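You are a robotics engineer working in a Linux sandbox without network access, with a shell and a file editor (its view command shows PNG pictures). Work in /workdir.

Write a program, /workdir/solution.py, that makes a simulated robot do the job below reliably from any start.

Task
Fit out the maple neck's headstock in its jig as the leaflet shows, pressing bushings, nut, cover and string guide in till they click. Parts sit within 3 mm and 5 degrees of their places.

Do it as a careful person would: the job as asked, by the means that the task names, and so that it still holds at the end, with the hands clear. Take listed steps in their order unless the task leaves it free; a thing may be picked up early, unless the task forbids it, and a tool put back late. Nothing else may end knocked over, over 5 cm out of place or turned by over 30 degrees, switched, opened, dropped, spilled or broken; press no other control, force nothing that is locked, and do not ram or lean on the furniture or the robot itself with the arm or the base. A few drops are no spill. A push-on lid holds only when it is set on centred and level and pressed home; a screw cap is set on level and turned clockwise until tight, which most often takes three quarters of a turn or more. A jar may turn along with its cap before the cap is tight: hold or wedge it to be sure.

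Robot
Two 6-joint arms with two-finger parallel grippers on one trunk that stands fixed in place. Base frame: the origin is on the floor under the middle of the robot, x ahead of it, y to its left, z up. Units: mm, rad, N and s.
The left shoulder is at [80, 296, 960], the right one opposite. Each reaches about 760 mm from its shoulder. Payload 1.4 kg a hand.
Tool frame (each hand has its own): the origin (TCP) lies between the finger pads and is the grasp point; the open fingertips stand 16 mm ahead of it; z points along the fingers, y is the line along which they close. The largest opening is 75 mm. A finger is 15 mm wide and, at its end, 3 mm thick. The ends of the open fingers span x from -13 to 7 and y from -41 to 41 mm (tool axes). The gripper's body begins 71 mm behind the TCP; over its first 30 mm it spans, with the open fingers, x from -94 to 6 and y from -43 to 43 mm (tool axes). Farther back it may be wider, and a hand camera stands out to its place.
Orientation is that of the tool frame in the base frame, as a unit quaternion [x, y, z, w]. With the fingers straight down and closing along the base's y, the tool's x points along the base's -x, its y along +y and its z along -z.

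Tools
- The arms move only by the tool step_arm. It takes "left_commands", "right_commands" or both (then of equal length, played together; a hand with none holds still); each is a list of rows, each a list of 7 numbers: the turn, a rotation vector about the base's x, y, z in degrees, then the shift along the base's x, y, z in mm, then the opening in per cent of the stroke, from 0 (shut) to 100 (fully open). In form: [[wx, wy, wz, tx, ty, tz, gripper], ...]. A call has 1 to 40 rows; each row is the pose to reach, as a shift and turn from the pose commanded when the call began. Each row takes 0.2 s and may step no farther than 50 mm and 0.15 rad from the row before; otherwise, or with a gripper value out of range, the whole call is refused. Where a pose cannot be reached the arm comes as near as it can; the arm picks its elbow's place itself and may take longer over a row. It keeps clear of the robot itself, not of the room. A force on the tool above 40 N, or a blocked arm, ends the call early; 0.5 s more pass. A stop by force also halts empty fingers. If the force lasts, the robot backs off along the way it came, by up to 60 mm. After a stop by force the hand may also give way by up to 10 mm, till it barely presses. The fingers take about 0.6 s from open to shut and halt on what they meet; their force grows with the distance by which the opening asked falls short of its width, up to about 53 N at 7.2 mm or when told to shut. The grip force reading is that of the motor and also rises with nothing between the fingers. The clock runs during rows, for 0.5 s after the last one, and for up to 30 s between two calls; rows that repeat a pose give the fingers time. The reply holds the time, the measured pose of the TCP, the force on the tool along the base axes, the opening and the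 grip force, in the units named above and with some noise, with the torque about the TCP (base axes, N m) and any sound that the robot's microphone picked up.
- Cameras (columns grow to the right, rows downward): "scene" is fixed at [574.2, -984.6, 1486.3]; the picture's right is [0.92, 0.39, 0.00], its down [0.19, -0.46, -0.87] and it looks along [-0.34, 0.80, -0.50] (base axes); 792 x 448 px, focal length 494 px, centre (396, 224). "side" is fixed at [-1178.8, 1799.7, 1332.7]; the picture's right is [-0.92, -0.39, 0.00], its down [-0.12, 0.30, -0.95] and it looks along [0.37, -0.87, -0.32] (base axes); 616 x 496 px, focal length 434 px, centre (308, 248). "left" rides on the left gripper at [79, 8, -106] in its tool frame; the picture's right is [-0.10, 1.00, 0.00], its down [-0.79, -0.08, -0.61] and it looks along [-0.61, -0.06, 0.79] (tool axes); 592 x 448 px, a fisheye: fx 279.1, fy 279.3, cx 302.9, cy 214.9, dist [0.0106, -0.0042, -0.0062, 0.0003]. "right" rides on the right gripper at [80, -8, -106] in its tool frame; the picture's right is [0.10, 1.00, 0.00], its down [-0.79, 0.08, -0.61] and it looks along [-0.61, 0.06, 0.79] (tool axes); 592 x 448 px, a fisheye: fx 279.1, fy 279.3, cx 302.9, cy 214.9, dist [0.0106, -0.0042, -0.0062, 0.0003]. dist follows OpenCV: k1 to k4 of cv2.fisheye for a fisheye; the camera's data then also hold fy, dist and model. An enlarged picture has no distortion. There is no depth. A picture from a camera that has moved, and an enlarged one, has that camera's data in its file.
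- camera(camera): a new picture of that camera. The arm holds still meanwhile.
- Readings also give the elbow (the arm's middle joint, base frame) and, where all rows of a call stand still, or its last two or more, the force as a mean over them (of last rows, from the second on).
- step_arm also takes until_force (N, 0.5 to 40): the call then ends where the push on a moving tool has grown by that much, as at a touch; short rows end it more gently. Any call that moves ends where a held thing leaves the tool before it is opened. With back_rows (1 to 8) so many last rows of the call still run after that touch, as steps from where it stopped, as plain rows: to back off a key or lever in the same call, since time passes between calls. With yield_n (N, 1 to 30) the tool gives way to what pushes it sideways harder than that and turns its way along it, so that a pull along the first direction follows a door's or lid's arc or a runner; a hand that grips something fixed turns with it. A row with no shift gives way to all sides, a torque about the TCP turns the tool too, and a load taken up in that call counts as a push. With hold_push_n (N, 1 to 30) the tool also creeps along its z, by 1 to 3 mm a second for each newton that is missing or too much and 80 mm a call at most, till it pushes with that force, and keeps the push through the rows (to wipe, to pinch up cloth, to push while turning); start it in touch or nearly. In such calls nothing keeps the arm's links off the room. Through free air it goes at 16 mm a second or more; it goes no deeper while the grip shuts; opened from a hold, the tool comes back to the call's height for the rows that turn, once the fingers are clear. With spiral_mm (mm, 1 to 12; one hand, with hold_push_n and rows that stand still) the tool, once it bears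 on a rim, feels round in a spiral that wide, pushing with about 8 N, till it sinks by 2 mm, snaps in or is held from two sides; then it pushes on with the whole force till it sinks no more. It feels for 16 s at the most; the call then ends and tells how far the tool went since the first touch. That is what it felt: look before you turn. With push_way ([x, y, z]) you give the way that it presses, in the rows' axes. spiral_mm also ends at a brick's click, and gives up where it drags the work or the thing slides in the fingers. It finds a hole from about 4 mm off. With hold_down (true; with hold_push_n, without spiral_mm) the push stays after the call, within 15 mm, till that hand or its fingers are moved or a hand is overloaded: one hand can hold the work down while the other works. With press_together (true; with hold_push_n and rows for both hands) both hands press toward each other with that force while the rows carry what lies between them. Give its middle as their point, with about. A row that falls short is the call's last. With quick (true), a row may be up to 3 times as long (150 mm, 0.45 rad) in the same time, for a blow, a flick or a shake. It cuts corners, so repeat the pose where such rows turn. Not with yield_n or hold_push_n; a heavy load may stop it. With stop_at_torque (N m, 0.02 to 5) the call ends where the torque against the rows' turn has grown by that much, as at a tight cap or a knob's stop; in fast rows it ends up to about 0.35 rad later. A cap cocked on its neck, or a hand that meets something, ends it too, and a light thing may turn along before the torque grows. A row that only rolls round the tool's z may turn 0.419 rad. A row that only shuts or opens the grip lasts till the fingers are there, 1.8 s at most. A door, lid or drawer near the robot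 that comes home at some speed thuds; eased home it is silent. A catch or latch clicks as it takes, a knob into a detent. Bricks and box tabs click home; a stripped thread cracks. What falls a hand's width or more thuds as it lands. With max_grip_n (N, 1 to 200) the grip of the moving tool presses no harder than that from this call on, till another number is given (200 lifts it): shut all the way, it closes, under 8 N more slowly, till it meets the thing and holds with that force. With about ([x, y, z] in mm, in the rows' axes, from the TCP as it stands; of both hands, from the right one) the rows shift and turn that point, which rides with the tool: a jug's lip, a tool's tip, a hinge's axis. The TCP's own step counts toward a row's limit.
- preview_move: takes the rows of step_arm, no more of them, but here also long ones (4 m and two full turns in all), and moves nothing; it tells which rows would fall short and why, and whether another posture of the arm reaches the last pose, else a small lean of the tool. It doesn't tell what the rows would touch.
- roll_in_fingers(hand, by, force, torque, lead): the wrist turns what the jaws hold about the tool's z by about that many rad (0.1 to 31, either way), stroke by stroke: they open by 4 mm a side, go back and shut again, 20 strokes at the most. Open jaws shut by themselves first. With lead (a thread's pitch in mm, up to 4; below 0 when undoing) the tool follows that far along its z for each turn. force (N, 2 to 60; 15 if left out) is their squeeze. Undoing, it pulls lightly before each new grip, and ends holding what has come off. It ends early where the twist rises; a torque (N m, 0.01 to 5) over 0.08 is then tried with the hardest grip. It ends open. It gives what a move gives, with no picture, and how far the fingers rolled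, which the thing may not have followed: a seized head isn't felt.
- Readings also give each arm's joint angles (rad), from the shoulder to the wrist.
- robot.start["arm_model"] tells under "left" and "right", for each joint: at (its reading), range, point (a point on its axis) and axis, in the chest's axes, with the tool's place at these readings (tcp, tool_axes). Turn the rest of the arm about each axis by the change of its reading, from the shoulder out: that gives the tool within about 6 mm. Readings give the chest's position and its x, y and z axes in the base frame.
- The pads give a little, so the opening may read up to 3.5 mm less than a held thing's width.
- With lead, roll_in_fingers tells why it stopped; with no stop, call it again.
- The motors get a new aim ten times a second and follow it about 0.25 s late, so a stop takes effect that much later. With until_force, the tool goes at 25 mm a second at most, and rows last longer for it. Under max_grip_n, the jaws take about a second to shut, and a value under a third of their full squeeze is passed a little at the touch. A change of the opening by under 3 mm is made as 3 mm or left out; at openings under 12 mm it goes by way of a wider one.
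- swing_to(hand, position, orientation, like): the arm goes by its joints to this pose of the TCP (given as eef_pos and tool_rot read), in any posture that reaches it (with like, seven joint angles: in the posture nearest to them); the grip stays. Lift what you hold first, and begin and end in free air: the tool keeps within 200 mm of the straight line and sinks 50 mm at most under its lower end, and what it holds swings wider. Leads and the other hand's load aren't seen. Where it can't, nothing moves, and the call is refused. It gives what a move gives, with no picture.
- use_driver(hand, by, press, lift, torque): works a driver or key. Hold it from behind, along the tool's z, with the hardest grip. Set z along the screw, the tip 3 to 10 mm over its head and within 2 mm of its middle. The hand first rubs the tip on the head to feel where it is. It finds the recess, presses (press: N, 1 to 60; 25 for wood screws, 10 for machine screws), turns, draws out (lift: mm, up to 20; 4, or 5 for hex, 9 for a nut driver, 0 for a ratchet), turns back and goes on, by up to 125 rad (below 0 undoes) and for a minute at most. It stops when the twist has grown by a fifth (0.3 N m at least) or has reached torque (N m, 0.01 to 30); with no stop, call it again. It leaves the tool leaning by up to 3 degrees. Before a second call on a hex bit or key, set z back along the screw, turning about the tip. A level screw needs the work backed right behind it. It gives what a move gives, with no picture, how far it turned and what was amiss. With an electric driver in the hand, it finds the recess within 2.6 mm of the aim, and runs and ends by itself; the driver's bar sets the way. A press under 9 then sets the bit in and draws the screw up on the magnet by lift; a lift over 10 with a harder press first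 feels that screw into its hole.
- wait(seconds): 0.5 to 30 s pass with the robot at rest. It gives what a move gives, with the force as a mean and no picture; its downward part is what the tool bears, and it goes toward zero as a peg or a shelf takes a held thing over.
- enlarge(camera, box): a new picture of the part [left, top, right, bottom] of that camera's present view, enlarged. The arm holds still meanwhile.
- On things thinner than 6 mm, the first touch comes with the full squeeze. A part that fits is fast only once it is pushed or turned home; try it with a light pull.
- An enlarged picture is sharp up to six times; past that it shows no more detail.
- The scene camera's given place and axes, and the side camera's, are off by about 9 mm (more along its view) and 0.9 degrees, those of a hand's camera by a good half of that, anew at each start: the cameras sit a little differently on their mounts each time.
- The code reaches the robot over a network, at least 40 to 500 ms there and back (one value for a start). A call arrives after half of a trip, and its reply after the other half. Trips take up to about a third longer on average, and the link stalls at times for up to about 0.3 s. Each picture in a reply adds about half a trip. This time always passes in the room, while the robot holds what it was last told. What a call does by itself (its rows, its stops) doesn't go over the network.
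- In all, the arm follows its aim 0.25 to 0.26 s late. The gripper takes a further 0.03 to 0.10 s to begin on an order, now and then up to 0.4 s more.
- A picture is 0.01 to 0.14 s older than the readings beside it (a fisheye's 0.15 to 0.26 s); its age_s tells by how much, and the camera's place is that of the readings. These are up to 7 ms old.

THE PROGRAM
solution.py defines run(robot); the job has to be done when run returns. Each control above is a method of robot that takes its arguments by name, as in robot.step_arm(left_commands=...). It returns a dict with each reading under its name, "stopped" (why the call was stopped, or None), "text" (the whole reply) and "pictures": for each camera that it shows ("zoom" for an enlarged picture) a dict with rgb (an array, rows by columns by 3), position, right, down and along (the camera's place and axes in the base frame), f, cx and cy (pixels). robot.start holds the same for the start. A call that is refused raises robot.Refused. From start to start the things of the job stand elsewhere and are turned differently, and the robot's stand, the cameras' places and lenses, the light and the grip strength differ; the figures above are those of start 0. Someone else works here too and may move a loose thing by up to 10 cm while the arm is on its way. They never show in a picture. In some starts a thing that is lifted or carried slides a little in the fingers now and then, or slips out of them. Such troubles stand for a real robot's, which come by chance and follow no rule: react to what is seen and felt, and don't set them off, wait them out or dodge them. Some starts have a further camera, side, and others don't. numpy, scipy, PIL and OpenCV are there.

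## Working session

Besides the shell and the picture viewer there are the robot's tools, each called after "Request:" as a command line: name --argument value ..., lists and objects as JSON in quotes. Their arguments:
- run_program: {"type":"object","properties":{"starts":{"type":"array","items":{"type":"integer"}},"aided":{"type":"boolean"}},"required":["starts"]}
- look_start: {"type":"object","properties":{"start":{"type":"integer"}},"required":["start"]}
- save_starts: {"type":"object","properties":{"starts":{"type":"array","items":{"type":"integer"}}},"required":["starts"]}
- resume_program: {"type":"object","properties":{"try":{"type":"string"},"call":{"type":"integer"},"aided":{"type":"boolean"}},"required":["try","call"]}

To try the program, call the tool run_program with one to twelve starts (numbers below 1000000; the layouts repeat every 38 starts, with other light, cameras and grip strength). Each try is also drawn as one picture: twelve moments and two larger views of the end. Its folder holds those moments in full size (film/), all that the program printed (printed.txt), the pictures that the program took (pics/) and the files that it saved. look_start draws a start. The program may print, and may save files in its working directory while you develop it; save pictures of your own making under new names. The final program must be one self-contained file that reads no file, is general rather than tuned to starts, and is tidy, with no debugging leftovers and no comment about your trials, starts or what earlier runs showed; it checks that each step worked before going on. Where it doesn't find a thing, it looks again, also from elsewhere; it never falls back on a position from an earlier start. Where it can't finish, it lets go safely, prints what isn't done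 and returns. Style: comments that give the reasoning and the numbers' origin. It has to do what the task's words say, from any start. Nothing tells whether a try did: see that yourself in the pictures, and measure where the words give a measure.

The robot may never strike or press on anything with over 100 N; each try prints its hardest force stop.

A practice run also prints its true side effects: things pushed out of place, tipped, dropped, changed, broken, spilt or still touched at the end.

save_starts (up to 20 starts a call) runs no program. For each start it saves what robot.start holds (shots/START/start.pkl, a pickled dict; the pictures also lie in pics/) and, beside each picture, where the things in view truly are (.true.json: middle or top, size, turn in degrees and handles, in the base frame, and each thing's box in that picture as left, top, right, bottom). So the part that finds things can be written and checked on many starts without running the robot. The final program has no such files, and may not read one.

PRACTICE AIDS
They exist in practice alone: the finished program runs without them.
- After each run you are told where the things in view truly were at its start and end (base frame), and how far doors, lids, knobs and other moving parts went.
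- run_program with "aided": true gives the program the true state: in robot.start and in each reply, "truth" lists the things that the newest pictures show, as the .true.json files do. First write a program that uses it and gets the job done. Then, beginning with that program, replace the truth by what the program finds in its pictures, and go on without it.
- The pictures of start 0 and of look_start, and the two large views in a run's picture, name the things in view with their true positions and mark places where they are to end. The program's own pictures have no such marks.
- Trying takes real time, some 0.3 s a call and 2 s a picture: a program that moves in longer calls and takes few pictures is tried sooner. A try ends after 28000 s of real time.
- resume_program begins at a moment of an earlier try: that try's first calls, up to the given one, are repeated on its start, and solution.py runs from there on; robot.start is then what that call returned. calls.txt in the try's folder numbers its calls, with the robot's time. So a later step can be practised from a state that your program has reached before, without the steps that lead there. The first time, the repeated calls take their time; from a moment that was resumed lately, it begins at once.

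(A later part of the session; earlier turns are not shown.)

```bash
cd /workdir && cat dev/src/e_world.py
```

```text
# --------------------------------------------------------------------------- things and their grips

TILTS, YAWS = np.arange(-50, 51, 5), np.arange(0, 360, 15)  # the grips that are considered, in degrees
ANY_WAY, EITHER_WAY, ONE_WAY = range(24), (0, 12), (0,)  # as indices into YAWS
DOWN = np.array([0.0, 0.0, -1.0])


def around(point, radius):
    """The corners of an octahedron, to tell a camera which space to take in."""
    return np.asarray(point) + radius * np.vstack([np.eye(3), -np.eye(3)])


def turned(T, point, angles):
    """T turned about the vertical through `point`, by each of the angles (degrees)."""
    return [shift(*point) @ spin(z=angle) @ shift(*-np.asarray(point)) @ T for angle in angles]


def pinch(height, tips, tilt, yaw, lean=0.0):
    """The tool's pose that pinches the z axis at `height`, with the fingers' lowest edge at `tips`."""
    sine, cosine = np.sin(np.radians(tilt)), np.cos(np.radians(tilt))
    end, back, front = FINGER[0][:3]
    x = (back + front) / 2 + 4 * sine  # a tilted pad holds a flat thing near its lower corner
    z = end - (height - tips - max((front - x) * sine, (back - x) * sine)) / cosine
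    return hand_at((0, 0, height), tilt, yaw, lean) @ shift(-x, 0, -z)


@functools.lru_cache(16)
def hand_points(opening):
    """Points on the hand in the tool's frame: fingers, palm, wrist motor and camera."""
    sections = np.array(FINGER)
    points = [*itertools.product((-94, -45, 8), (-48, 0, 48), [-60]), *itertools.product([-130], (-45, 45), [-180]),
              *around((86, 0, -115), 20)]
    for z in (14.3, 7, -2, -12.4, -24, -35, -46.7, -72):
        x0, x1, y0, y1 = (np.interp(-z, -sections[:, 0], column) for column in sections.T[1:])
        x0 = min(x0, 1.1 * (z + 72) - 94)  # the back edge counts as running straight to the palm's corner
        points += [(x, side * (opening / 2 + y), z) for x in np.linspace(x0, x1, 4) for y in (y0 - 4, y1) for side in (-1, 1)]
    return np.array(points)


@dataclasses.dataclass(eq=False)
class Kind:
    """A kind of loose part. Heights are in the part's own frame."""

    name: str
    shape: Shape
    tone: tuple  # its colour and
    size: int  # its breadth, for spotting it from afar
    width: float  # It is pinched where it is this wide,
    height: float  # at this height,
    tips: float  # with the fingers reaching down to here,
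    grips: tuple  # and closing at one of these yaws.
    entry: float  # how far it goes into its hole
    over: float  # how far above its seat it first meets something: the hole's rim or the post's tip
    feet: list  # It enters with one of these points of its lower edge first,
    inside: float  # aimed this far inside the hole,
    tip: float  # tipped by so many degrees,
    sunk: float  # and has entered once it is this far down.
    falls: list  # the turns (degrees about x and y) after which it can also lie on level ground
    holds: list  # where it can be pinched then: height, width, and along which axis (None: any across z)
    press: float = None  # the opening of the fingers whose tips can press it home; None if it sits loose
    round: bool = False

    def __post_init__(self):
        self.opening, self.top = self.width + 10, self.shape.points[:, 2].max()
        self.middle = np.array([0, 0, self.height / 2])
        self.radius = norm(self.shape.points - self.middle).max()
        self.rests = [spin(*turn) @ shift(*-self.middle) for turn in [(0, 0)] + self.falls]
        self.rests = [raised(T, -self.shape.bottom(T)) for T in self.rests]
        self.grasps = np.array([[pinch(self.height, self.tips, tilt, yaw) for yaw in YAWS] for tilt in TILTS])
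        self.barred = np.where(np.isin(range(len(YAWS)), self.grips), 0, np.inf)
        self.turns = ANY_WAY if self.round else ONE_WAY

    def yaws(self, T, span=180):
        """The turns about the vertical that are worth trying when looking for it near pose T."""
        return [0] if self.round and abs(T[2, 2]) > 0.99 else sorted(range(-span, span + 1, 10), key=abs)

    def ways(self, foot):
        """The level directions in which `foot` lies from the middle, and in which it slides to the hole's wall."""
        low = unit(np.array(foot) if self.round else np.sign(foot))
        return low, -low if self.over > self.entry else low  # a bore's wall lies outside its post

    def tipped(self, foot, inside, depth, tip):
        """The part's pose over its seat with `foot` so far inside the rim and below it, tipped by `tip` degrees."""
        low, way = self.ways(foot)
        place = foot - inside * way + (depth - self.over) * DOWN
        return shift(*place) @ spin(*tip * np.cross(low, DOWN)) @ shift(*-np.array(foot))


HEADS = Kind('machine head', HEAD, GOLD, 31, width=5.8, height=30, tips=22.5, grips=ANY_WAY, entry=5, over=5,
             feet=oblong(0, 0, 0, 21.6, 17.6), inside=3.5, tip=8, sunk=3.0, holds=[(30, 5.8, None)],
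             falls=[(90, 0), (-90, 0), (102, 0), (-102, 0), (0, -90), (0, -106), (0, 140)])
BUSHINGS = Kind('bushing', BUSHING, GOLD, 31, width=14.2, height=8.5, tips=4.8, grips=ANY_WAY, entry=6.1, over=19.1,
                feet=ring(0, 0, 0, 3.2, 6), inside=1.8, tip=12, sunk=4.0, press=8.5, round=True,
                falls=[(0, 69), (0, 90), (0, 180)], holds=[(8.5, 14.2, None), (1.5, 9.5, None)])
NUTS = Kind('nut', NUT, WHITE, 21, width=6, height=8.5, tips=6, grips=EITHER_WAY, entry=4.8, over=4.8,
            feet=[(0, 3, 0)], inside=2, tip=5, sunk=2.0, press=0,
            falls=[(90, 0), (180, 0)], holds=[(7, 43, 0), (4, 43, 0)])
COVERS = Kind('truss rod cover', COVER, BLACK, 45, width=30, height=9.2, tips=6.8, grips=EITHER_WAY, entry=7.2, over=7.2,
              feet=oblong(0, 0, 0, 8, 16), inside=3, tip=12, sunk=3.2, press=0,
              falls=[(0, 38), (41, 0), (0, 90), (0, 180)], holds=[(9.2, 30, 1), (9.2, 24, 0), (1.5, 16, 1)])
GUIDES = Kind('string guide', GUIDE, STEEL, 21, width=12, height=15.5, tips=11, grips=ANY_WAY, entry=7.3, over=7.3,
              feet=ring(0, 0, 0, 2, 6), inside=1.6, tip=15, sunk=3.2, press=0, round=True,
              falls=[(0, 74), (0, 90), (0, 180)], holds=[(15.5, 12, None), (3, 4, None)])


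class Thing:
    """A shape at pose T. A part also has a kind, and has no pose while it is lost or in a hand."""

    def __init__(self, shape, T=None, kind=None):
        self.shape, self.T, self.kind = shape, T, kind
        self.seat = None  # once it is fitted: its pose in the frame of the jig or the neck
        self.last = None  # the place where it got lost
        self.homes = []  # its pose at the outset, and those in the seats that it was bound for
        self.doubts = 0  # how often in a row it has seemed to lie otherwise than was thought

    def lose(self, place):
        self.T, self.seat, self.last = None, None, np.array(place)


class Landmark(Thing):
    """A thing that lies level on the bench and whose pose is part of the calibration."""

    def __init__(self, calibration, shape, T):
        self.calibration, self.shape, self.name = calibration, shape, len(calibration.value)
        self.anchor = shift(T[0, 3], T[1, 3], BENCH) @ spin(z=yaw_of(T))
        calibration.add(self.name, np.zeros(6), (100, 100, 0.4, 0.0005, 0.001, 0.3))

    @property
    def T(self):
        return self.anchor @ nudge(self.calibration.value[self.name])

    def sighted(self, view, fit):
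        """Feed a fit to the calibration. Gives how far off it stays, in standard deviations."""
        seen = inv(view.T) @ fit.T
        # What the arm's model leaves out: about 0.3 mm and 1.5 mrad at the fingertips.
        tips = inv(fit.T) @ view.tool
        spread = np.array([six_of(tips @ nudge(row) @ inv(tips)) for row in np.diag([0.3] * 3 + [0.0015] * 3)])
        covariance = np.linalg.inv(fit.info + np.diag([1e-4] * 3 + [1] * 3)) + spread.T @ spread
        return self.calibration.observe([view.arm.side, self.name],
                                        functools.partial(self.miss, view.arm, view.state, seen), covariance)

    def miss(self, arm, state, seen):
        return six_of(inv(arm.camera(state) @ seen) @ self.T)


class Bench:
    """What is known to be where."""

    def __init__(self):
        self.neck = self.jig = self.rack = None
        # After a mishap, chance has a say in the choice of grips, and tool poses that have failed are shunned.
        self.whim, self.dice, self.shunned = 0.0, np.random.default_rng(0), []
        self.parts = [Thing(kind.shape, kind=kind) for kind in [HEADS] * 6 + [BUSHINGS] * 6 + [NUTS, COVERS, GUIDES]]

    def all_of(self, kind):
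        return [part for part in self.parts if part.kind is kind]

    def loose(self, kind):
        return [part for part in self.all_of(kind) if part.seat is None and part.T is not None]

    def things(self, skip=None):
        return [thing for thing in [self.neck, self.jig, self.rack, *self.parts]
                if thing is not None and thing is not skip and thing.T is not None]

    @staticmethod
    def beside(points, T, body):
        """How far the points lie outside the footprint of a body at pose T (below 0: inside)."""
        ways = ring(0, 0, 0, 1, 16) @ spin(z=yaw_of(T))[:3, :3].T
        return (points @ ways.T - (carry(T, body) @ ways.T).max(0)).max(-1)

    def surfaces(self):
        """The broad surfaces of rack, jig and neck: height, pose and body. Pins and leaflet bear nothing."""
        return [(carry(thing.T, body)[:, 2].max(), thing.T, body) for thing in self.things() if thing not in self.parts
                for body in thing.shape.bulk if 10 < np.ptp(body[:, 0]) < 100]

    def ground(self, places):
        """The height of the topmost surface at the place(s)."""
        return np.max([np.where(self.beside(places, T, body) < 0, height, BENCH) for height, T, body in self.surfaces()], 0)

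    def is_ground(self, level, place, within):
        return np.any(np.abs(self.ground(np.vstack([place, ring(*place, within, 8)])) - level) < 1)

    def clearance(self, points, skip=None):
        """How clear the points are of everything: 1 stands for 6 mm beside a thing or 3 mm above it."""
        clear = (points[..., 2] - BENCH) / 3
        middle = points.reshape(-1, 3).mean(0)
        for thing in self.things(skip):
            for body in thing.shape.bulk:
                if self.beside(middle, thing.T, body) < 300:
                    above = (points[..., 2] - carry(thing.T, body)[:, 2].max()) / 3
                    low = above < 1
                    clear[low] = np.minimum(clear[low], np.maximum(above[low], self.beside(points[low], thing.T, body) / 6))
        return clear

    def mask(self, view, skip=None):
        """Rule out what the hand and the known parts (but one) hide in a view."""
        hide_fingers(view)
        for part in self.parts:
            if part is not skip and part.T is not None and norm(part.T[:3, 3] - view.T[:3, 3]) < 700:
                view.cover(part.shape, part.T, 1.0, self.ground(part.T[:3, 3]))
        return view

    def free_spots(self):
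        """Places on the bare bench, between its front edge and the jig, where a part can be set down."""
        spots = carry(self.jig.T, list(itertools.product(range(-215, -80, 25), range(-130, 400, 25), [0])))
        room = np.min([self.beside(spots, thing.T, body) for thing in self.things() for body in thing.shape.bulk], 0)
        return spots[room > min(50, room.max() - 5)]


def locate(shape, view, T, point, reach, swing, heights=(0,)):
    """Find a flat landmark near pose T: within `reach` mm at `point`, and `swing` degrees."""
    guesses = []
    for height in heights:
        poses = turned(raised(T, height), point, np.linspace(-swing, swing, 2 * int(swing / 1.5) + 1))
        guesses.append(search(shape, view, poses, reach, 1.5 if reach > 30 else 1.0))
    fits = [Fit(shape, [view], guess, (10, 10, 10, 0.06, 0.06, 0.06), 3.5 if len(heights) > 1 else 2.0, frame=shift(*point))
            for guess, _ in sorted(guesses, key=lambda guess: -guess[1])[:2]]
    return max(fits, key=lambda fit: fit.support)


def recognise(kind, view, poses, reach, floor):
    """The fit of a part that lies within `reach` mm of one of the poses, as high up as they do."""
    shape = kind.shape
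    guess, _ = search(shape, view, poses, reach, 0.6, floor)
    yaw = 0.1 if len(kind.yaws(guess)) > 1 else 0.001
    T = Fit(shape, [view], guess, (3, 3, 1, 0.1, 0.1, yaw), 2.0, floor, frame=shift(*guess[:3, 3])).T
    # One picture tells the direction of a part well and its distance badly, so it is slid along
    # the line of sight till it rests on its ground. A standing part's lean under 5 degrees is noise.
    turn, middle = gap(guess, T)[3:], carry(T, kind.middle)
    leaning = norm(turn[:2]) > 0.09 or abs(guess[2, 2]) < 0.99
    if not leaning:
        T = pose(turn=turn * (0, 0, 1)) @ guess
        T = shift(*middle - carry(T, kind.middle)) @ T
    ray = middle - view.T[:3, 3]
    T = shift(*ray * (shape.bottom(guess) - shape.bottom(T)) / ray[2]) @ T
    lean = 0.05 if leaning else 0.003
    return Fit(shape, [view], T, (2, 2, 0.1, lean, lean, yaw), 1.0, floor, frame=shift(*T[:3, 3]))


def guesses(bench, kind, view, place, reach, rests):
    """Fits of a part near the line of sight through `place`: in each of these rests, on each ground there."""
    eye, fits = view.T[:3, 3], []
    for level in {BENCH} | {round(height) for height, _, _ in bench.surfaces()}:
        spot = eye + (place - eye) * (level + 6 - eye[2]) / (place[2] - eye[2])
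        for rest in rests if bench.is_ground(level, spot, 0.7 * reach) else []:
            fit = recognise(kind, view, turned(shift(*spot[:2], level) @ rest, spot, kind.yaws(rest)), reach, level + 0.7)
            if fit.count > 40 and bench.is_ground(level, carry(fit.T, kind.middle), 4):
                fits.append(fit)
    return sorted(fits, key=lambda fit: -fit.merit)


def overlook(arm, tool, place, least):
    """The tool's pose, raised by `least` mm or till the camera looks down on the place at 45 degrees.

    Seen at a flatter angle, a small error in a thing's height makes a large one in its place.
    """
    camera = tool @ arm.camera_mount()
    way = place - camera[:3, 3]
    slant = max(np.pi / 4, np.arccos(-camera[2, 2]) - 0.5)  # it must stay within 0.5 rad of the picture's middle
    return raised(tool, max(least, norm(way[:2]) / np.tan(slant) + way[2]))


def vantage(arm, point, back, tilt=5, yaw=0):
    """A pose in reach, as near as can be to the one asked, that shows the point clear of the fingers."""
    grid = np.array(list(itertools.product(range(-20, 55, 5), range(-90, 91, 10), (-40, 0, 50, 100))))
    aside = shift(0.325 * (106 + back) - 79, 0, -back)  # the point lies 18 degrees off the fingers' direction
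    inward = unit((arm.pivots[0] - point) * (1, 1, 0))
    poses = np.array([hand_at(point + short * inward, *angles) @ aside for *angles, short in grid])
    cost = np.where(arm.room(poses) > 0.15, np.abs(grid - (tilt, yaw, 0)) @ (1, 0.3, 1), np.inf)
    if np.isinf(cost.min()):
        raise Failure(f'the {arm.side} arm cannot look at {np.round(point)}')
    return poses[cost.argmin()]


# --------------------------------------------------------------------------- choosing grips

CRUISE = BENCH + 72  # the tallest things in the way are the posts in the jig, 56 mm high


# The fingers open so many mm wider than what they take: widely if there is room, as a landing hand swings by up to 6 mm.
ROOMY, TIGHT = 19, 10
Move = collections.namedtuple('Move', 'cost arm grasp width spare goal last')  # last: the goal is the seat


def awkwardness(bench, arm, part, tools, height, opening=None):
    """How near each tool pose is to the arm's stops and to things other than the part; inf if it won't do."""
    room = np.minimum(arm.room(tools), arm.room(raised(tools, max(0, CRUISE - height) + 10)))
    clear = np.zeros(room.shape)
    if room.max() > 0.04:
        reached, points = tools[room > 0.04], hand_points(opening or part.kind.opening)
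        points = points @ np.swapaxes(reached[:, :3, :3], 1, 2) + reached[:, None, :3, 3]
        clear[room > 0.04] = bench.clearance(points, part).min(1)
    cost = 3 * np.maximum(0, 1 - room / 0.25) ** 2 + 3 * np.maximum(0, 1 - clear) ** 2
    for way in (gap(failed, tools) for failed in bench.shunned):
        cost += 1.5 * ((norm(way[..., :3]) < 15) & (norm(way[..., 3:]) < 0.35))
    return np.where(clear > 0.15, cost + bench.whim * bench.dice.random(room.shape), np.inf)


def grip_costs(bench, arm, part, T, spare=ROOMY):
    """For each of the kind's grips, how bad it is with the part at T and the fingers open by `spare` mm."""
    tools = T @ part.kind.grasps
    tilt = np.degrees(np.arcsin(-tools[..., 2, 0]))  # a level camera judges distance badly
    lean = np.degrees(np.arcsin(tools[..., 2, 1]))
    facing = np.cross(tools[..., :3, 1], (0, 0, 1))[..., :2] @ unit(T[:2, 3] - arm.pivots[0, :2])  # 1: straight out
    cost = awkwardness(bench, arm, part, tools, T[2, 3], part.kind.width + spare)
    cost += ((tilt - 5) / 40) ** 2 + (np.maximum(0, tilt - 30) / 15) ** 2 + (lean / 25) ** 2 + 0.15 * (1 - facing)
    return np.where(tools[..., 2, 2] < -0.5, cost, np.inf)


def entry_costs(bench, arm, part, seat, grasps):
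    """For each of the kind's feet and each grasp, how awkward the tipped entry is."""
    kind = part.kind
    return np.array([awkwardness(bench, arm, part, seat @ kind.tipped(foot, kind.inside, 0, kind.tip) @ grasps, seat[2, 3])
                     for foot in kind.feet])


def seat_costs(bench, arm, part, seat):
    """For each of the kind's grips, how bad it is for bringing the part into its seat."""
    kind = part.kind
    upright = grip_costs(bench, arm, part, raised(seat, 3 + max(0, kind.entry - kind.tips)), TIGHT)
    return upright + 0.5 * entry_costs(bench, arm, part, seat, kind.grasps).min(0) + kind.barred


def match(take, put, turns):
    """The cheapest grip that serves at both ends of a move: its cost, the part's turn, its index."""
    total = take + np.array([np.roll(put, -turn, 1) for turn in turns])
    turn, *index = np.unravel_index(total.argmin(), total.shape)
    return total.min(), turns[turn], tuple(index)


def handover_spots(bench, arms, part):
    """Free spots on the bench, the handiest for all these arms first. An arm is most at ease 380 mm out."""
    spots = bench.free_spots()
    reach = np.max([np.abs(norm(spots[:, :2] - arm.pivots[0, :2]) - 380) for arm in arms], 0)
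    return spots[np.argsort(reach + 0.1 * norm(spots - part.T[:3, 3]))]


def standing_moves(bench, arms, part, spare, seat, end):
    """The moves that take a standing part toward its seat.

    Only the first arm reaches the seats, at the costs `end`. A part that it can't bring there in one go is first
    set down on the bench, by either arm, where and how it suits.
    """
    kind, first = part.kind, arms[0]
    take = {arm: grip_costs(bench, arm, part, part.T, spare) + kind.barred for arm in arms}
    cost, turn, index = match(take[first], end, kind.turns)
    yield Move(cost, first, kind.grasps[index], kind.width, spare, seat @ spin(z=YAWS[turn]), True)
    detour = 1.2 if kind is not COVERS else 2.5  # the cost of handling it twice; the cover tips over easily
    if cost > detour + end.min() and kind is not GUIDES:  # the guide doesn't stand on its pin
        for arm in (arm for arm in arms if take[arm].min() < np.inf):
            for spot in handover_spots(bench, (first, arm), part)[:6:3]:
                there = {a: grip_costs(bench, a, part, shift(*spot)) for a in {first, arm}}
                for turn in ANY_WAY:
                    onward = match(np.roll(there[first], -turn, 1) + kind.barred, end, kind.turns)[0]
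                    cost, _, index = match(take[arm], there[arm], [turn])
                    goal = shift(*spot) @ spin(z=YAWS[turn])
                    yield Move(cost + onward + detour, arm, kind.grasps[index], kind.width, spare, goal, False)


def fallen_grasps(part, height, width, axis):
    """The grasps that pinch a fallen part along a level line, at one of its kind's holds."""
    T, shape = part.T, part.shape
    point = carry(T, (0, 0, height))
    line = unit(np.cross(T[:3, 2], DOWN) + (0, 0.02, 0)) if axis is None else T[:3, axis]
    yaw, dip = np.degrees(np.arctan2(line[1], line[0])), min(4, point[2] - shape.bottom(T) - 1.2)
    grasps = [inv(T) @ shift(*point) @ pinch(0, -dip, tilt, yaw + side) for tilt in TILTS for side in (-90, 90)]
    return np.array([grasp for grasp in grasps
                     if abs(line[2]) < 0.25 and not shape.holds_any(carry(grasp, hand_points(width + TIGHT)))])


def righting_moves(bench, arms, part, spare, seat):
    """The moves for a part that has fallen over: it is taken with the hand tilted one way, and put down tilted the other.

    That turns it by some 80 degrees at most. Let go of within 12 degrees of upright, it stands.
    Otherwise it falls again, but onto a better side or in a handier place.
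    """
    kind = part.kind
    for arm, (height, width, axis) in itertools.product(arms, kind.holds):
        grasps = fallen_grasps(part, height, width, axis)
        take = awkwardness(bench, arm, part, part.T @ grasps, part.T[2, 3], width + spare) if len(grasps) else [np.inf]
        if np.isinf(np.min(take)):
            continue
        grasps, take = grasps[take < np.inf], take[take < np.inf] + 0.5 * (width != kind.width)
        spot = handover_spots(bench, (arms[0], arm), part)[0]
        out = unit(spot[:2] - arms[0].pivots[0, :2])
        bearing = np.degrees(np.arctan2(*(spot - arm.pivots[0])[1::-1]))
        hands = np.array([hand_at(spot, tilt, bearing + yaw) for tilt in TILTS for yaw in (0, -60, 60)])
        goals = hands[:, None] @ np.linalg.inv(grasps)
        goals[..., 2, 3] += spot[2] - part.shape.bottom(goals)
        lean, top = np.degrees(np.arccos(np.clip(goals[..., 2, 2], -1, 1))), goals[..., :2, 2] @ out
        if kind is GUIDES:  # it doesn't stand. With its top pointing outward, it can be taken straight to its hole.
            rest = 10 + np.abs(lean - 80) / 10 - 2 * top
        else:
            rest = np.where(lean < 12, lean / 10, 8 + lean / 20)
        cost = take + rest + awkwardness(bench, arm, part, goals @ grasps, spot[2], width + TIGHT)
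        index = np.unravel_index(cost.argmin(), cost.shape)
        yield Move(cost[index], arm, grasps[index[1]], width, spare, goals[index], False)
        if kind is GUIDES and arm is arms[0] and width == kind.width:
            goals = np.array([seat @ spin(z=yaw) for yaw in YAWS])
            cost = take + awkwardness(bench, arm, part, raised(goals, 3)[:, None] @ grasps, seat[2, 3])
            cost += 0.5 * np.array([entry_costs(bench, arm, part, goal, grasps).min(0) for goal in goals])
            index = np.unravel_index(cost.argmin(), cost.shape)
            yield Move(cost[index], arm, grasps[index[1]], width, spare, goals[index[0]], True)


def next_move(bench, arms, part, seat, end):
    """The best next move toward its seat for a loose part; one of infinite cost if there is none."""
    best = Move(np.inf, *[None] * 6)
    for spare, risk in (ROOMY, 0), (TIGHT, 1.5):
        if best.cost > 2 + risk:
            moves = (standing_moves(bench, arms, part, spare, seat, end) if lean_of(part.T) < 25
                     else righting_moves(bench, arms, part, spare, seat))
            best = min([best, *(move._replace(cost=move.cost + risk) for move in moves)], key=lambda move: move.cost)
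    return best
```

```bash
cd /workdir && cat dev/src/f_job.py; cat dev/src/i_run.py; cat dev/ed.py; cat dev/mis.py
```

```text
# --------------------------------------------------------------------------- finding things

class Eyes:
    """Calibrates the arms and keeps the picture of the bench up to date."""

    # Views (tilt, yaw, distance) that differ enough to tell an arm's errors apart.
    ROUND = ((25, -40, 90), (0, 50, 80), (30, 0, 70), (15, 80, 80), (10, -80, 80))

    def __init__(self, robot):
        self.calibration, self.bench = Calibration(), Bench()
        self.arms = self.right, self.left = [Arm(robot, side, self.calibration) for side in ('right', 'left')]
        self.right.partner, self.left.partner = self.left, self.right
        self.busy = []  # the arms that are out over the bench

    @staticmethod
    def rest_pose(arm):
        return hand_at((300, np.sign(arm.pivots[0, 1]) * 400, 950))

    def park(self, keep=None):
        for arm in self.busy:
            if arm is not keep:
                arm.travel(self.rest_pose(arm), CRUISE + 18)
        self.busy = [keep] if keep else []

    def go(self, arm, goal, hang=18.0):
        """Take the hand to a pose, over everything on the bench; `hang` mm hang below its TCP."""
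        self.park(arm)
        arm.travel(goal, CRUISE + hang)

    def find(self, arm, shape, guess, point, reach, swing):
        """Make a landmark of the shape, whose `point` is within about `reach` mm of where `guess` puts it."""
        for aside in ((0, 0), (0, 90), (-60, -90), (80, 0), (60, 180), (60, -180)):
            T = shift(*aside) @ guess
            self.go(arm, vantage(arm, carry(T, point), 200, 10))
            view = self.bench.mask(hide_fingers(arm.look(), 8))
            T, _ = search(shape, view, turned(T, carry(T, point), np.arange(-swing, swing + 1, 1.5)), reach, 2.0)
            place = carry(T, point)
            try:
                self.go(arm, vantage(arm, place, 150))
            except Failure:
                continue
            view = self.bench.mask(hide_fingers(arm.look(around(place, 120)), 8))
            fit = locate(shape, view, T, place, 40, 6, range(-24, 25, 8))
            print('find', s6(fit.T), fit.support, fit.count)  # DEV
            if fit.support > 0.68 and fit.count > 100:
                landmark = Landmark(self.calibration, shape, fit.T)
                landmark.sighted(view, fit)
                return landmark
        raise Failure('a thing that the job needs is not to be found')

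    def sight(self, arm, landmark, point, tilt, yaw, back, shape=None, doubt=15):
        """Improve the calibration by one more view of a landmark, which may seem `doubt` mm off."""
        place = carry(landmark.T, point)
        self.go(arm, vantage(arm, place, back, tilt, yaw))
        view = self.bench.mask(hide_fingers(arm.look(around(place, 65 + doubt)), 8))
        fit = locate(shape or landmark.shape, view, landmark.T, place, doubt, 3 if doubt < 30 else 6,
                     (0,) if doubt < 30 else range(-24, 25, 8))
        good = fit.support > 0.68 and fit.count > 60
        off = carry(fit.T, point) - place  # DEV
        chi = landmark.sighted(view, fit) if good else -1
        print('sight', arm.side, point, tilt, yaw, off, '%.2f %d chi %.1f' % (fit.support, fit.count, chi))  # DEV
        return good and chi < 10

    def study_neck(self, arm, places):
        """Sight the neck from all round, at these places along it. False if it has gone from its place."""
        missed = 0
        for view, y in zip(itertools.cycle(self.ROUND), places):
            seen = self.sight(arm, self.bench.neck, (0, y, HEADSTOCK if y < NUT_END else FRETBOARD), *view)
            missed = 0 if seen else missed + 1
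            if missed == 2:
                return False
        return True

    def find_neck(self, guess, swing):
        for _ in range(3):
            self.bench.neck = self.find(self.right, NECK, guess, (0, 20, HEADSTOCK), 220, swing)
            if self.study_neck(self.right, (20, 20, 80, 100, 20, 260)):
                return
            guess, swing = self.bench.neck.T, 30
        raise Failure('the neck is not made out')

    def calibrate(self):
        bench, right, left = self.bench, self.right, self.left
        for arm in self.arms:
            arm.swing(arm.angles(self.rest_pose(arm)))
        # The headstock lies in front of the right arm, the jig some 200 mm behind it.
        self.find_neck(shift(350, -250, BENCH), 12)
        bench.jig = self.find(right, JIG, shift(*carry(bench.neck.T, (200, 0, 0))), (0, 0, PLATE), 180, 6)
        for view in ((35, -35, 80), (30, 40, 80), (30, 0, 50), (10, 0, 70)):
            self.sight(right, bench.jig, (0, 0, PLATE), *view)
        self.sight_fingers(right, (-130, 0, 0))
        for _ in range(3):
            if (any(self.sight(left, bench.neck, (0, y, FRETBOARD), 5, 0, 150, doubt=45) for y in (500, 460))
                    and self.study_neck(left, (500, 480, 430, 400, 480, 260))):
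                break
            self.find_neck(bench.neck.T, 30)
        else:
            raise Failure("the left camera does not make out the neck")
        self.sight_fingers(left, (-160, 400, 0))
        for view in ((15, 0, 90), (30, -30, 80)):
            self.sight(left, bench.jig, (0, 538, 42), *view, shape=CRADLE)
        bench.rack = Landmark(self.calibration, RACK, bench.jig.T @ RACK_BY_JIG)
        if not any([self.sight(left, bench.rack, (0, y, RACK_TOP), 5, 0, 110, doubt=6) for y in (210, -55)]):
            bench.rack = self.find(left, RACK, bench.rack.T, (0, 80, RACK_TOP), 120, 6)

    def sight_fingers(self, arm, place):
        """Sight the fingertips against the bench, near a place given in the jig's frame."""
        for step in range(5):
            self.go(arm, hand_at(raised(self.bench.jig.T @ shift(*place), 130)[:3, 3] + (-25 * step, 30 * step, 0), 5))
            fit = arm.sight_fingers()
            print('fingers', s6(fit.T), fit.support)  # DEV
            if fit.support > 0.6:
                return
        raise Failure(f'the {arm.side} camera does not make out its fingers')

    def examine(self, arm, part, T, reach):
        """Look for the part within `reach` mm of pose T. If it is there, it gets its new pose."""
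        kind, place = part.kind, carry(T, part.kind.middle)
        return self.read(self.bench.mask(arm.look(around(place, kind.radius + reach)), part), part, T, reach)

    def read(self, view, part, T, reach):
        kind = part.kind
        floor = min(self.bench.ground(carry(T, kind.middle)), part.shape.bottom(T) + kind.entry + 1)
        fit = recognise(kind, view, turned(T, T[:3, 3], kind.yaws(T, 10)), reach, floor + 0.7)
        print('   see', part.kind.name, s6(fit.T), '%.2f %d' % (fit.support, fit.count))  # DEV
        if fit.support > 0.6 and fit.count > 40:
            part.T = fit.T @ spin(z=-yaw_of(inv(T) @ fit.T) * kind.round)  # a round part's roll doesn't show
            return True
        return False

    def visit(self, arm, part, T, reach):
        """Like `examine`, from a good vantage."""
        self.go(arm, vantage(arm, carry(T, part.kind.middle), 70))
        return self.examine(arm, part, T, reach)

    def nearer_arm(self, place):
        return min(self.arms, key=lambda arm: norm(place - arm.pivots[0]))

    def glance(self, arm, kind, points=None):
        """A view in which to search for a kind. Between two frets, the fretboard looks like the cover."""
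        view = self.bench.mask(arm.look(points))
        if kind is COVERS:
            view.cover(NECK, self.bench.neck.T)
        return view

    def lost(self, kind):
        return [part for part in self.bench.all_of(kind) if part.T is None]

    def inspect(self, arm, part, place):
        """Look closely at a doubtful find from two sides. A part shows at one pose in both views; a pattern doesn't."""
        kind, views, pairs = part.kind, [], []
        for yaw in (-45, 45):
            self.go(arm, vantage(arm, place, 80, 5, yaw))
            views.append(self.glance(arm, kind, around(place, kind.radius + 14)))
        for view, other in itertools.permutations(views):
            for fit in guesses(self.bench, kind, view, place, 14, kind.rests)[:3]:
                again = recognise(kind, other, [fit.T], 3, kind.shape.bottom(fit.T) + 0.7)
                if norm(carry(again.T, kind.middle) - carry(fit.T, kind.middle)) < 2.5:
                    pairs.append((fit, again))
        for pair in sorted(pairs, key=lambda pair: -pair[0].merit - pair[1].merit)[:1]:
            print('   inspect', kind.name, s6(pair[0].T), s6(pair[1].T), 'lean %.0f' % lean_of(pair[0].T), '%.2f %.2f' % (pair[0].support, pair[1].support))  # DEV
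            if min(fit.support for fit in pair) > 0.55 and sum(fit.support for fit in pair) > 1.3:
                part.T = pair[0].T

    def scan(self, arm, centre, kind, duds, tiles):
        """From high up, zoom in on the `tiles` and on each spot near `centre` that has the kind's colour.

        `duds` are the places that have been tried in vain.
        """
        bench, hints = self.bench, []
        self.go(arm, vantage(arm, centre, 220))
        places = spots(self.glance(arm, kind), centre + (0, 0, 12), 240, kind.tone, kind.size)[:10]
        print('scan', arm.side, centre, len(places))  # DEV
        for count, place in enumerate([*tiles, *places]):
            known = any(norm(part.T[:2, 3] - place[:2]) < 22 for part in bench.parts if part.T is not None)
            if len(self.lost(kind)) <= sum(hint.support > 0.85 for hint in hints):
                break
            if count >= len(tiles) and (known or sum(norm(dud - place) < 15 for dud in duds) > 1):
                continue
            view = self.glance(arm, kind, around(place, kind.radius + 20))
            fits = guesses(bench, kind, view, place, 20, kind.rests[:1])
            if fits and fits[0].support > 0.75 and fits[0].T[2, 3] < BENCH + 2 and kind in (HEADS, BUSHINGS):
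                self.lost(kind)[0].T = fits[0].T  # standing on the bare bench, these can't be mistaken
                print('   see', kind.name, s6(fits[0].T), '%.2f %d' % (fits[0].support, fits[0].count))  # DEV
                continue
            fits += guesses(bench, kind, view, place, 20, kind.rests[1:])
            hints += sorted((fit for fit in fits if fit.support > 0.5), key=lambda fit: -fit.merit)[:1]
            print('   hint', place, [(carry(f.T, kind.middle).round().tolist(), round(lean_of(f.T)), round(float(f.support), 2)) for f in sorted(fits, key=lambda f: -f.merit)[:2]])  # DEV
            duds.append(place)
        tried = []
        for hint in sorted(hints, key=lambda hint: -hint.support):
            place = carry(hint.T, kind.middle)
            if self.lost(kind) and len(tried) < 4 and all(norm(place - other) > 10 for other in tried):
                tried.append(place)
                with contextlib.suppress(Failure):  # it may be out of reach
                    self.inspect(arm, self.lost(kind)[0], place)

    def hunt(self, kind, near, closely=False):
        """Search the bench for the lost parts of a kind, beginning near a place and in the strip before the jig.

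        Gold hardly stands out on maple, so the first 55 mm round that place can be searched closely, tile by tile.
        """
        strips = [carry(self.bench.jig.T, [(x, y, 0) for y in (-60, 140, 340, 540)]) for x in (-100, -210, 10)]
        tiles = np.vstack([near, ring(*near, 35, 6)])[:7 * closely]
        tiles[:, 2] = self.bench.ground(tiles) + 6
        duds = []
        for centre in [near, *(centre for strip in strips for centre in strip[np.argsort(norm(strip - near))])]:
            if self.lost(kind):
                self.scan(self.nearer_arm(centre), np.r_[centre[:2], BENCH], kind, duds, tiles)
                tiles = []

    def seek(self, kind):
        """Look for the parts of a kind that have just got lost."""
        for part in self.lost(kind):
            if part.last is not None:
                for T in part.homes[::-1]:
                    if part.T is None and norm((part.last - T[:3, 3])[:2]) < 60:
                        self.visit(self.nearer_arm(part.last), part, T, 8)
                self.hunt(kind, part.last, closely=True)
                part.last = None

    def survey(self):
        """Find all the parts: those of the rack at their places there, the machine heads on the bench."""
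        bench, left = self.bench, self.left
        places = [(NUTS, -78, RACK_TOP), (GUIDES, -42, 4), (COVERS, 0, 8)] + [(BUSHINGS, y, RACK_TOP) for _, y in PINS]
        for first in range(0, len(places), 3):
            self.go(left, vantage(left, carry(bench.rack.T, (0, places[first + 1][1], RACK_TOP)), 90))
            for kind, y, z in places[first:first + 3]:
                self.examine(left, self.lost(kind)[0], bench.rack.T @ shift(0, y, z), 18)
        self.hunt(HEADS, carry(bench.jig.T, (-100, 40, 0)))
        for kind, y, _ in places[:4]:
            self.hunt(kind, carry(bench.rack.T, (0, y, 0)))
        for part in bench.parts:
            part.homes = [] if part.T is None else [part.T]

# --------------------------------------------------------------------------- the job

# The seats, in the jig's frame and in the neck's. The buttons point outward. The far row comes first.
HEAD_SEATS = [shift(x, y, POCKET) @ spin(z=0 if x > 0 else 180) for x, y in HOLES[::-1]]
NECK_SEATS = {BUSHINGS: [shift(x, y, HEADSTOCK - BUSHINGS.entry) for x, y in HOLES[::-1]],
              NUTS: [shift(*NUT_SLOT, FRETBOARD - NUTS.entry)],
              COVERS: [shift(*COVER_SLOT, HEADSTOCK - COVERS.entry)],
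              GUIDES: [shift(*GUIDE_HOLE, HEADSTOCK - GUIDES.entry)]}


class Job(Hands):
    """The leaflet's steps."""

    def fill(self, kind, base, seats, middle):
        """Fit a part in each seat, and check them all together."""
        parts = self.bench.all_of(kind)
        for _ in range(4):
            for seat in seats:
                if not any(part.seat is not None and norm((part.seat - seat)[:3, 3]) < 1 for part in parts):
                    self.install(kind, base, seat)
            views = self.views_of(base, middle)
            astray = [part for part in parts if not self.is_seated(views, part, base.T @ part.seat)]
            if not astray or kind.press is not None:
                return
            for part in astray:
                part.lose(part.T[:3, 3])
        raise Failure(f'not every {kind.name} stays in its place')

    def fit_heads(self):
        self.fill(HEADS, self.bench.jig, HEAD_SEATS, (0, 0, PLATE))

    def lower_neck(self):
        for _ in range(4):
            carrier = NeckCarry(self)
            try:
                return carrier.run()
            except Failure as failure:
                print('MISHAP', failure)  # DEV
                carrier.retreat()
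            self.find_neck(carrier.start, 30)
            self.fit_heads()
        raise Failure('the neck does not go onto the jig')

    def fit_on_neck(self, kind):
        seats = NECK_SEATS[kind]
        self.fill(kind, self.bench.neck, seats, np.mean(seats, 0)[:3, 3])

    def finish(self):
        """Lay down whatever is still in a hand, and take the hands away."""
        for arm in self.busy:
            with contextlib.suppress(Failure):
                if arm.part:
                    self.put_away(arm)
            with contextlib.suppress(Failure):
                if arm.held is not None:  # the neck, or a part that could not be carried off: straight down with it
                    place = arm.tool()[:3, 3]
                    hang = place[2] - (arm.tool() @ arm.held)[2, 3]
                    arm.load = 0
                    arm.move(raised(arm.tool(), min(0, self.bench.ground(place) + max(hang, 18) - place[2])), 4)
                    arm.grip(min(arm.width + 16, 75))
                    arm.held = None
        for arm in self.busy:
            try:
                arm.travel(self.rest_pose(arm), CRUISE + 30)
            except Failure:
                arm.swing(arm.angles(self.rest_pose(arm)))
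        self.busy = []

    def steps(self):
        return [('finding the things', lambda: (self.calibrate(), self.survey())),
                ('the machine heads', self.fit_heads),
                ('the neck', self.lower_neck),
                ('the bushings', lambda: self.fit_on_neck(BUSHINGS)),
                ('the nut', lambda: self.fit_on_neck(NUTS)),
                ('the truss rod cover', lambda: self.fit_on_neck(COVERS)),
                ('the string guide', lambda: self.fit_on_neck(GUIDES))]


def run(robot):
    job = Job(robot)
    steps, setbacks = job.steps(), 0
    while steps and setbacks < 3:  # a step that is begun again leaves alone what it has done
        try:
            steps[0][1]()
            checkpoint(job, str(8 - len(steps)))  # DEV
            steps.pop(0)
        except (Failure, ArithmeticError, ValueError, cv2.error) as failure:
            print(f'Trouble with {steps[0][0]}: {failure}.')
            __import__('traceback').print_exc(file=_out)  # DEV
            setbacks += 1
            job.finish()
    job.finish()
    print('Not done: ' + ', '.join(name for name, _ in steps) if steps else 'The headstock is fitted out.')
def edit(p,*pairs):
    p='/workdir/dev/src/'+p if '/' not in p else p
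    s=open(p).read()
    for a,b in pairs:
        if isinstance(a,tuple):
            i=s.index(a[0]);j=s.index(a[1],i) if a[1] else len(s);s=s[:i]+b+s[j:]
        else:
            assert s.count(a)==1,(p,a,s.count(a))
            s=s.replace(a,b)
    open(p,'w').write(s)
import sys,glob
d=glob.glob('/workdir/runs/'+sys.argv[1])[0];a,b=int(sys.argv[2]),int(sys.argv[3]);mx=int(sys.argv[4]) if len(sys.argv)>4 else 99
L=open(d+'/dev.txt').read().split('\n');last=-1;k=0
for i,l in enumerate(L):
    if 'MISHAP' in l:
        k+=1
        if k>mx: break
        for j in range(max(last+1,i-a),min(len(L),i+b+1)): print(j,L[j][:170]);last=j
        print('--')
```

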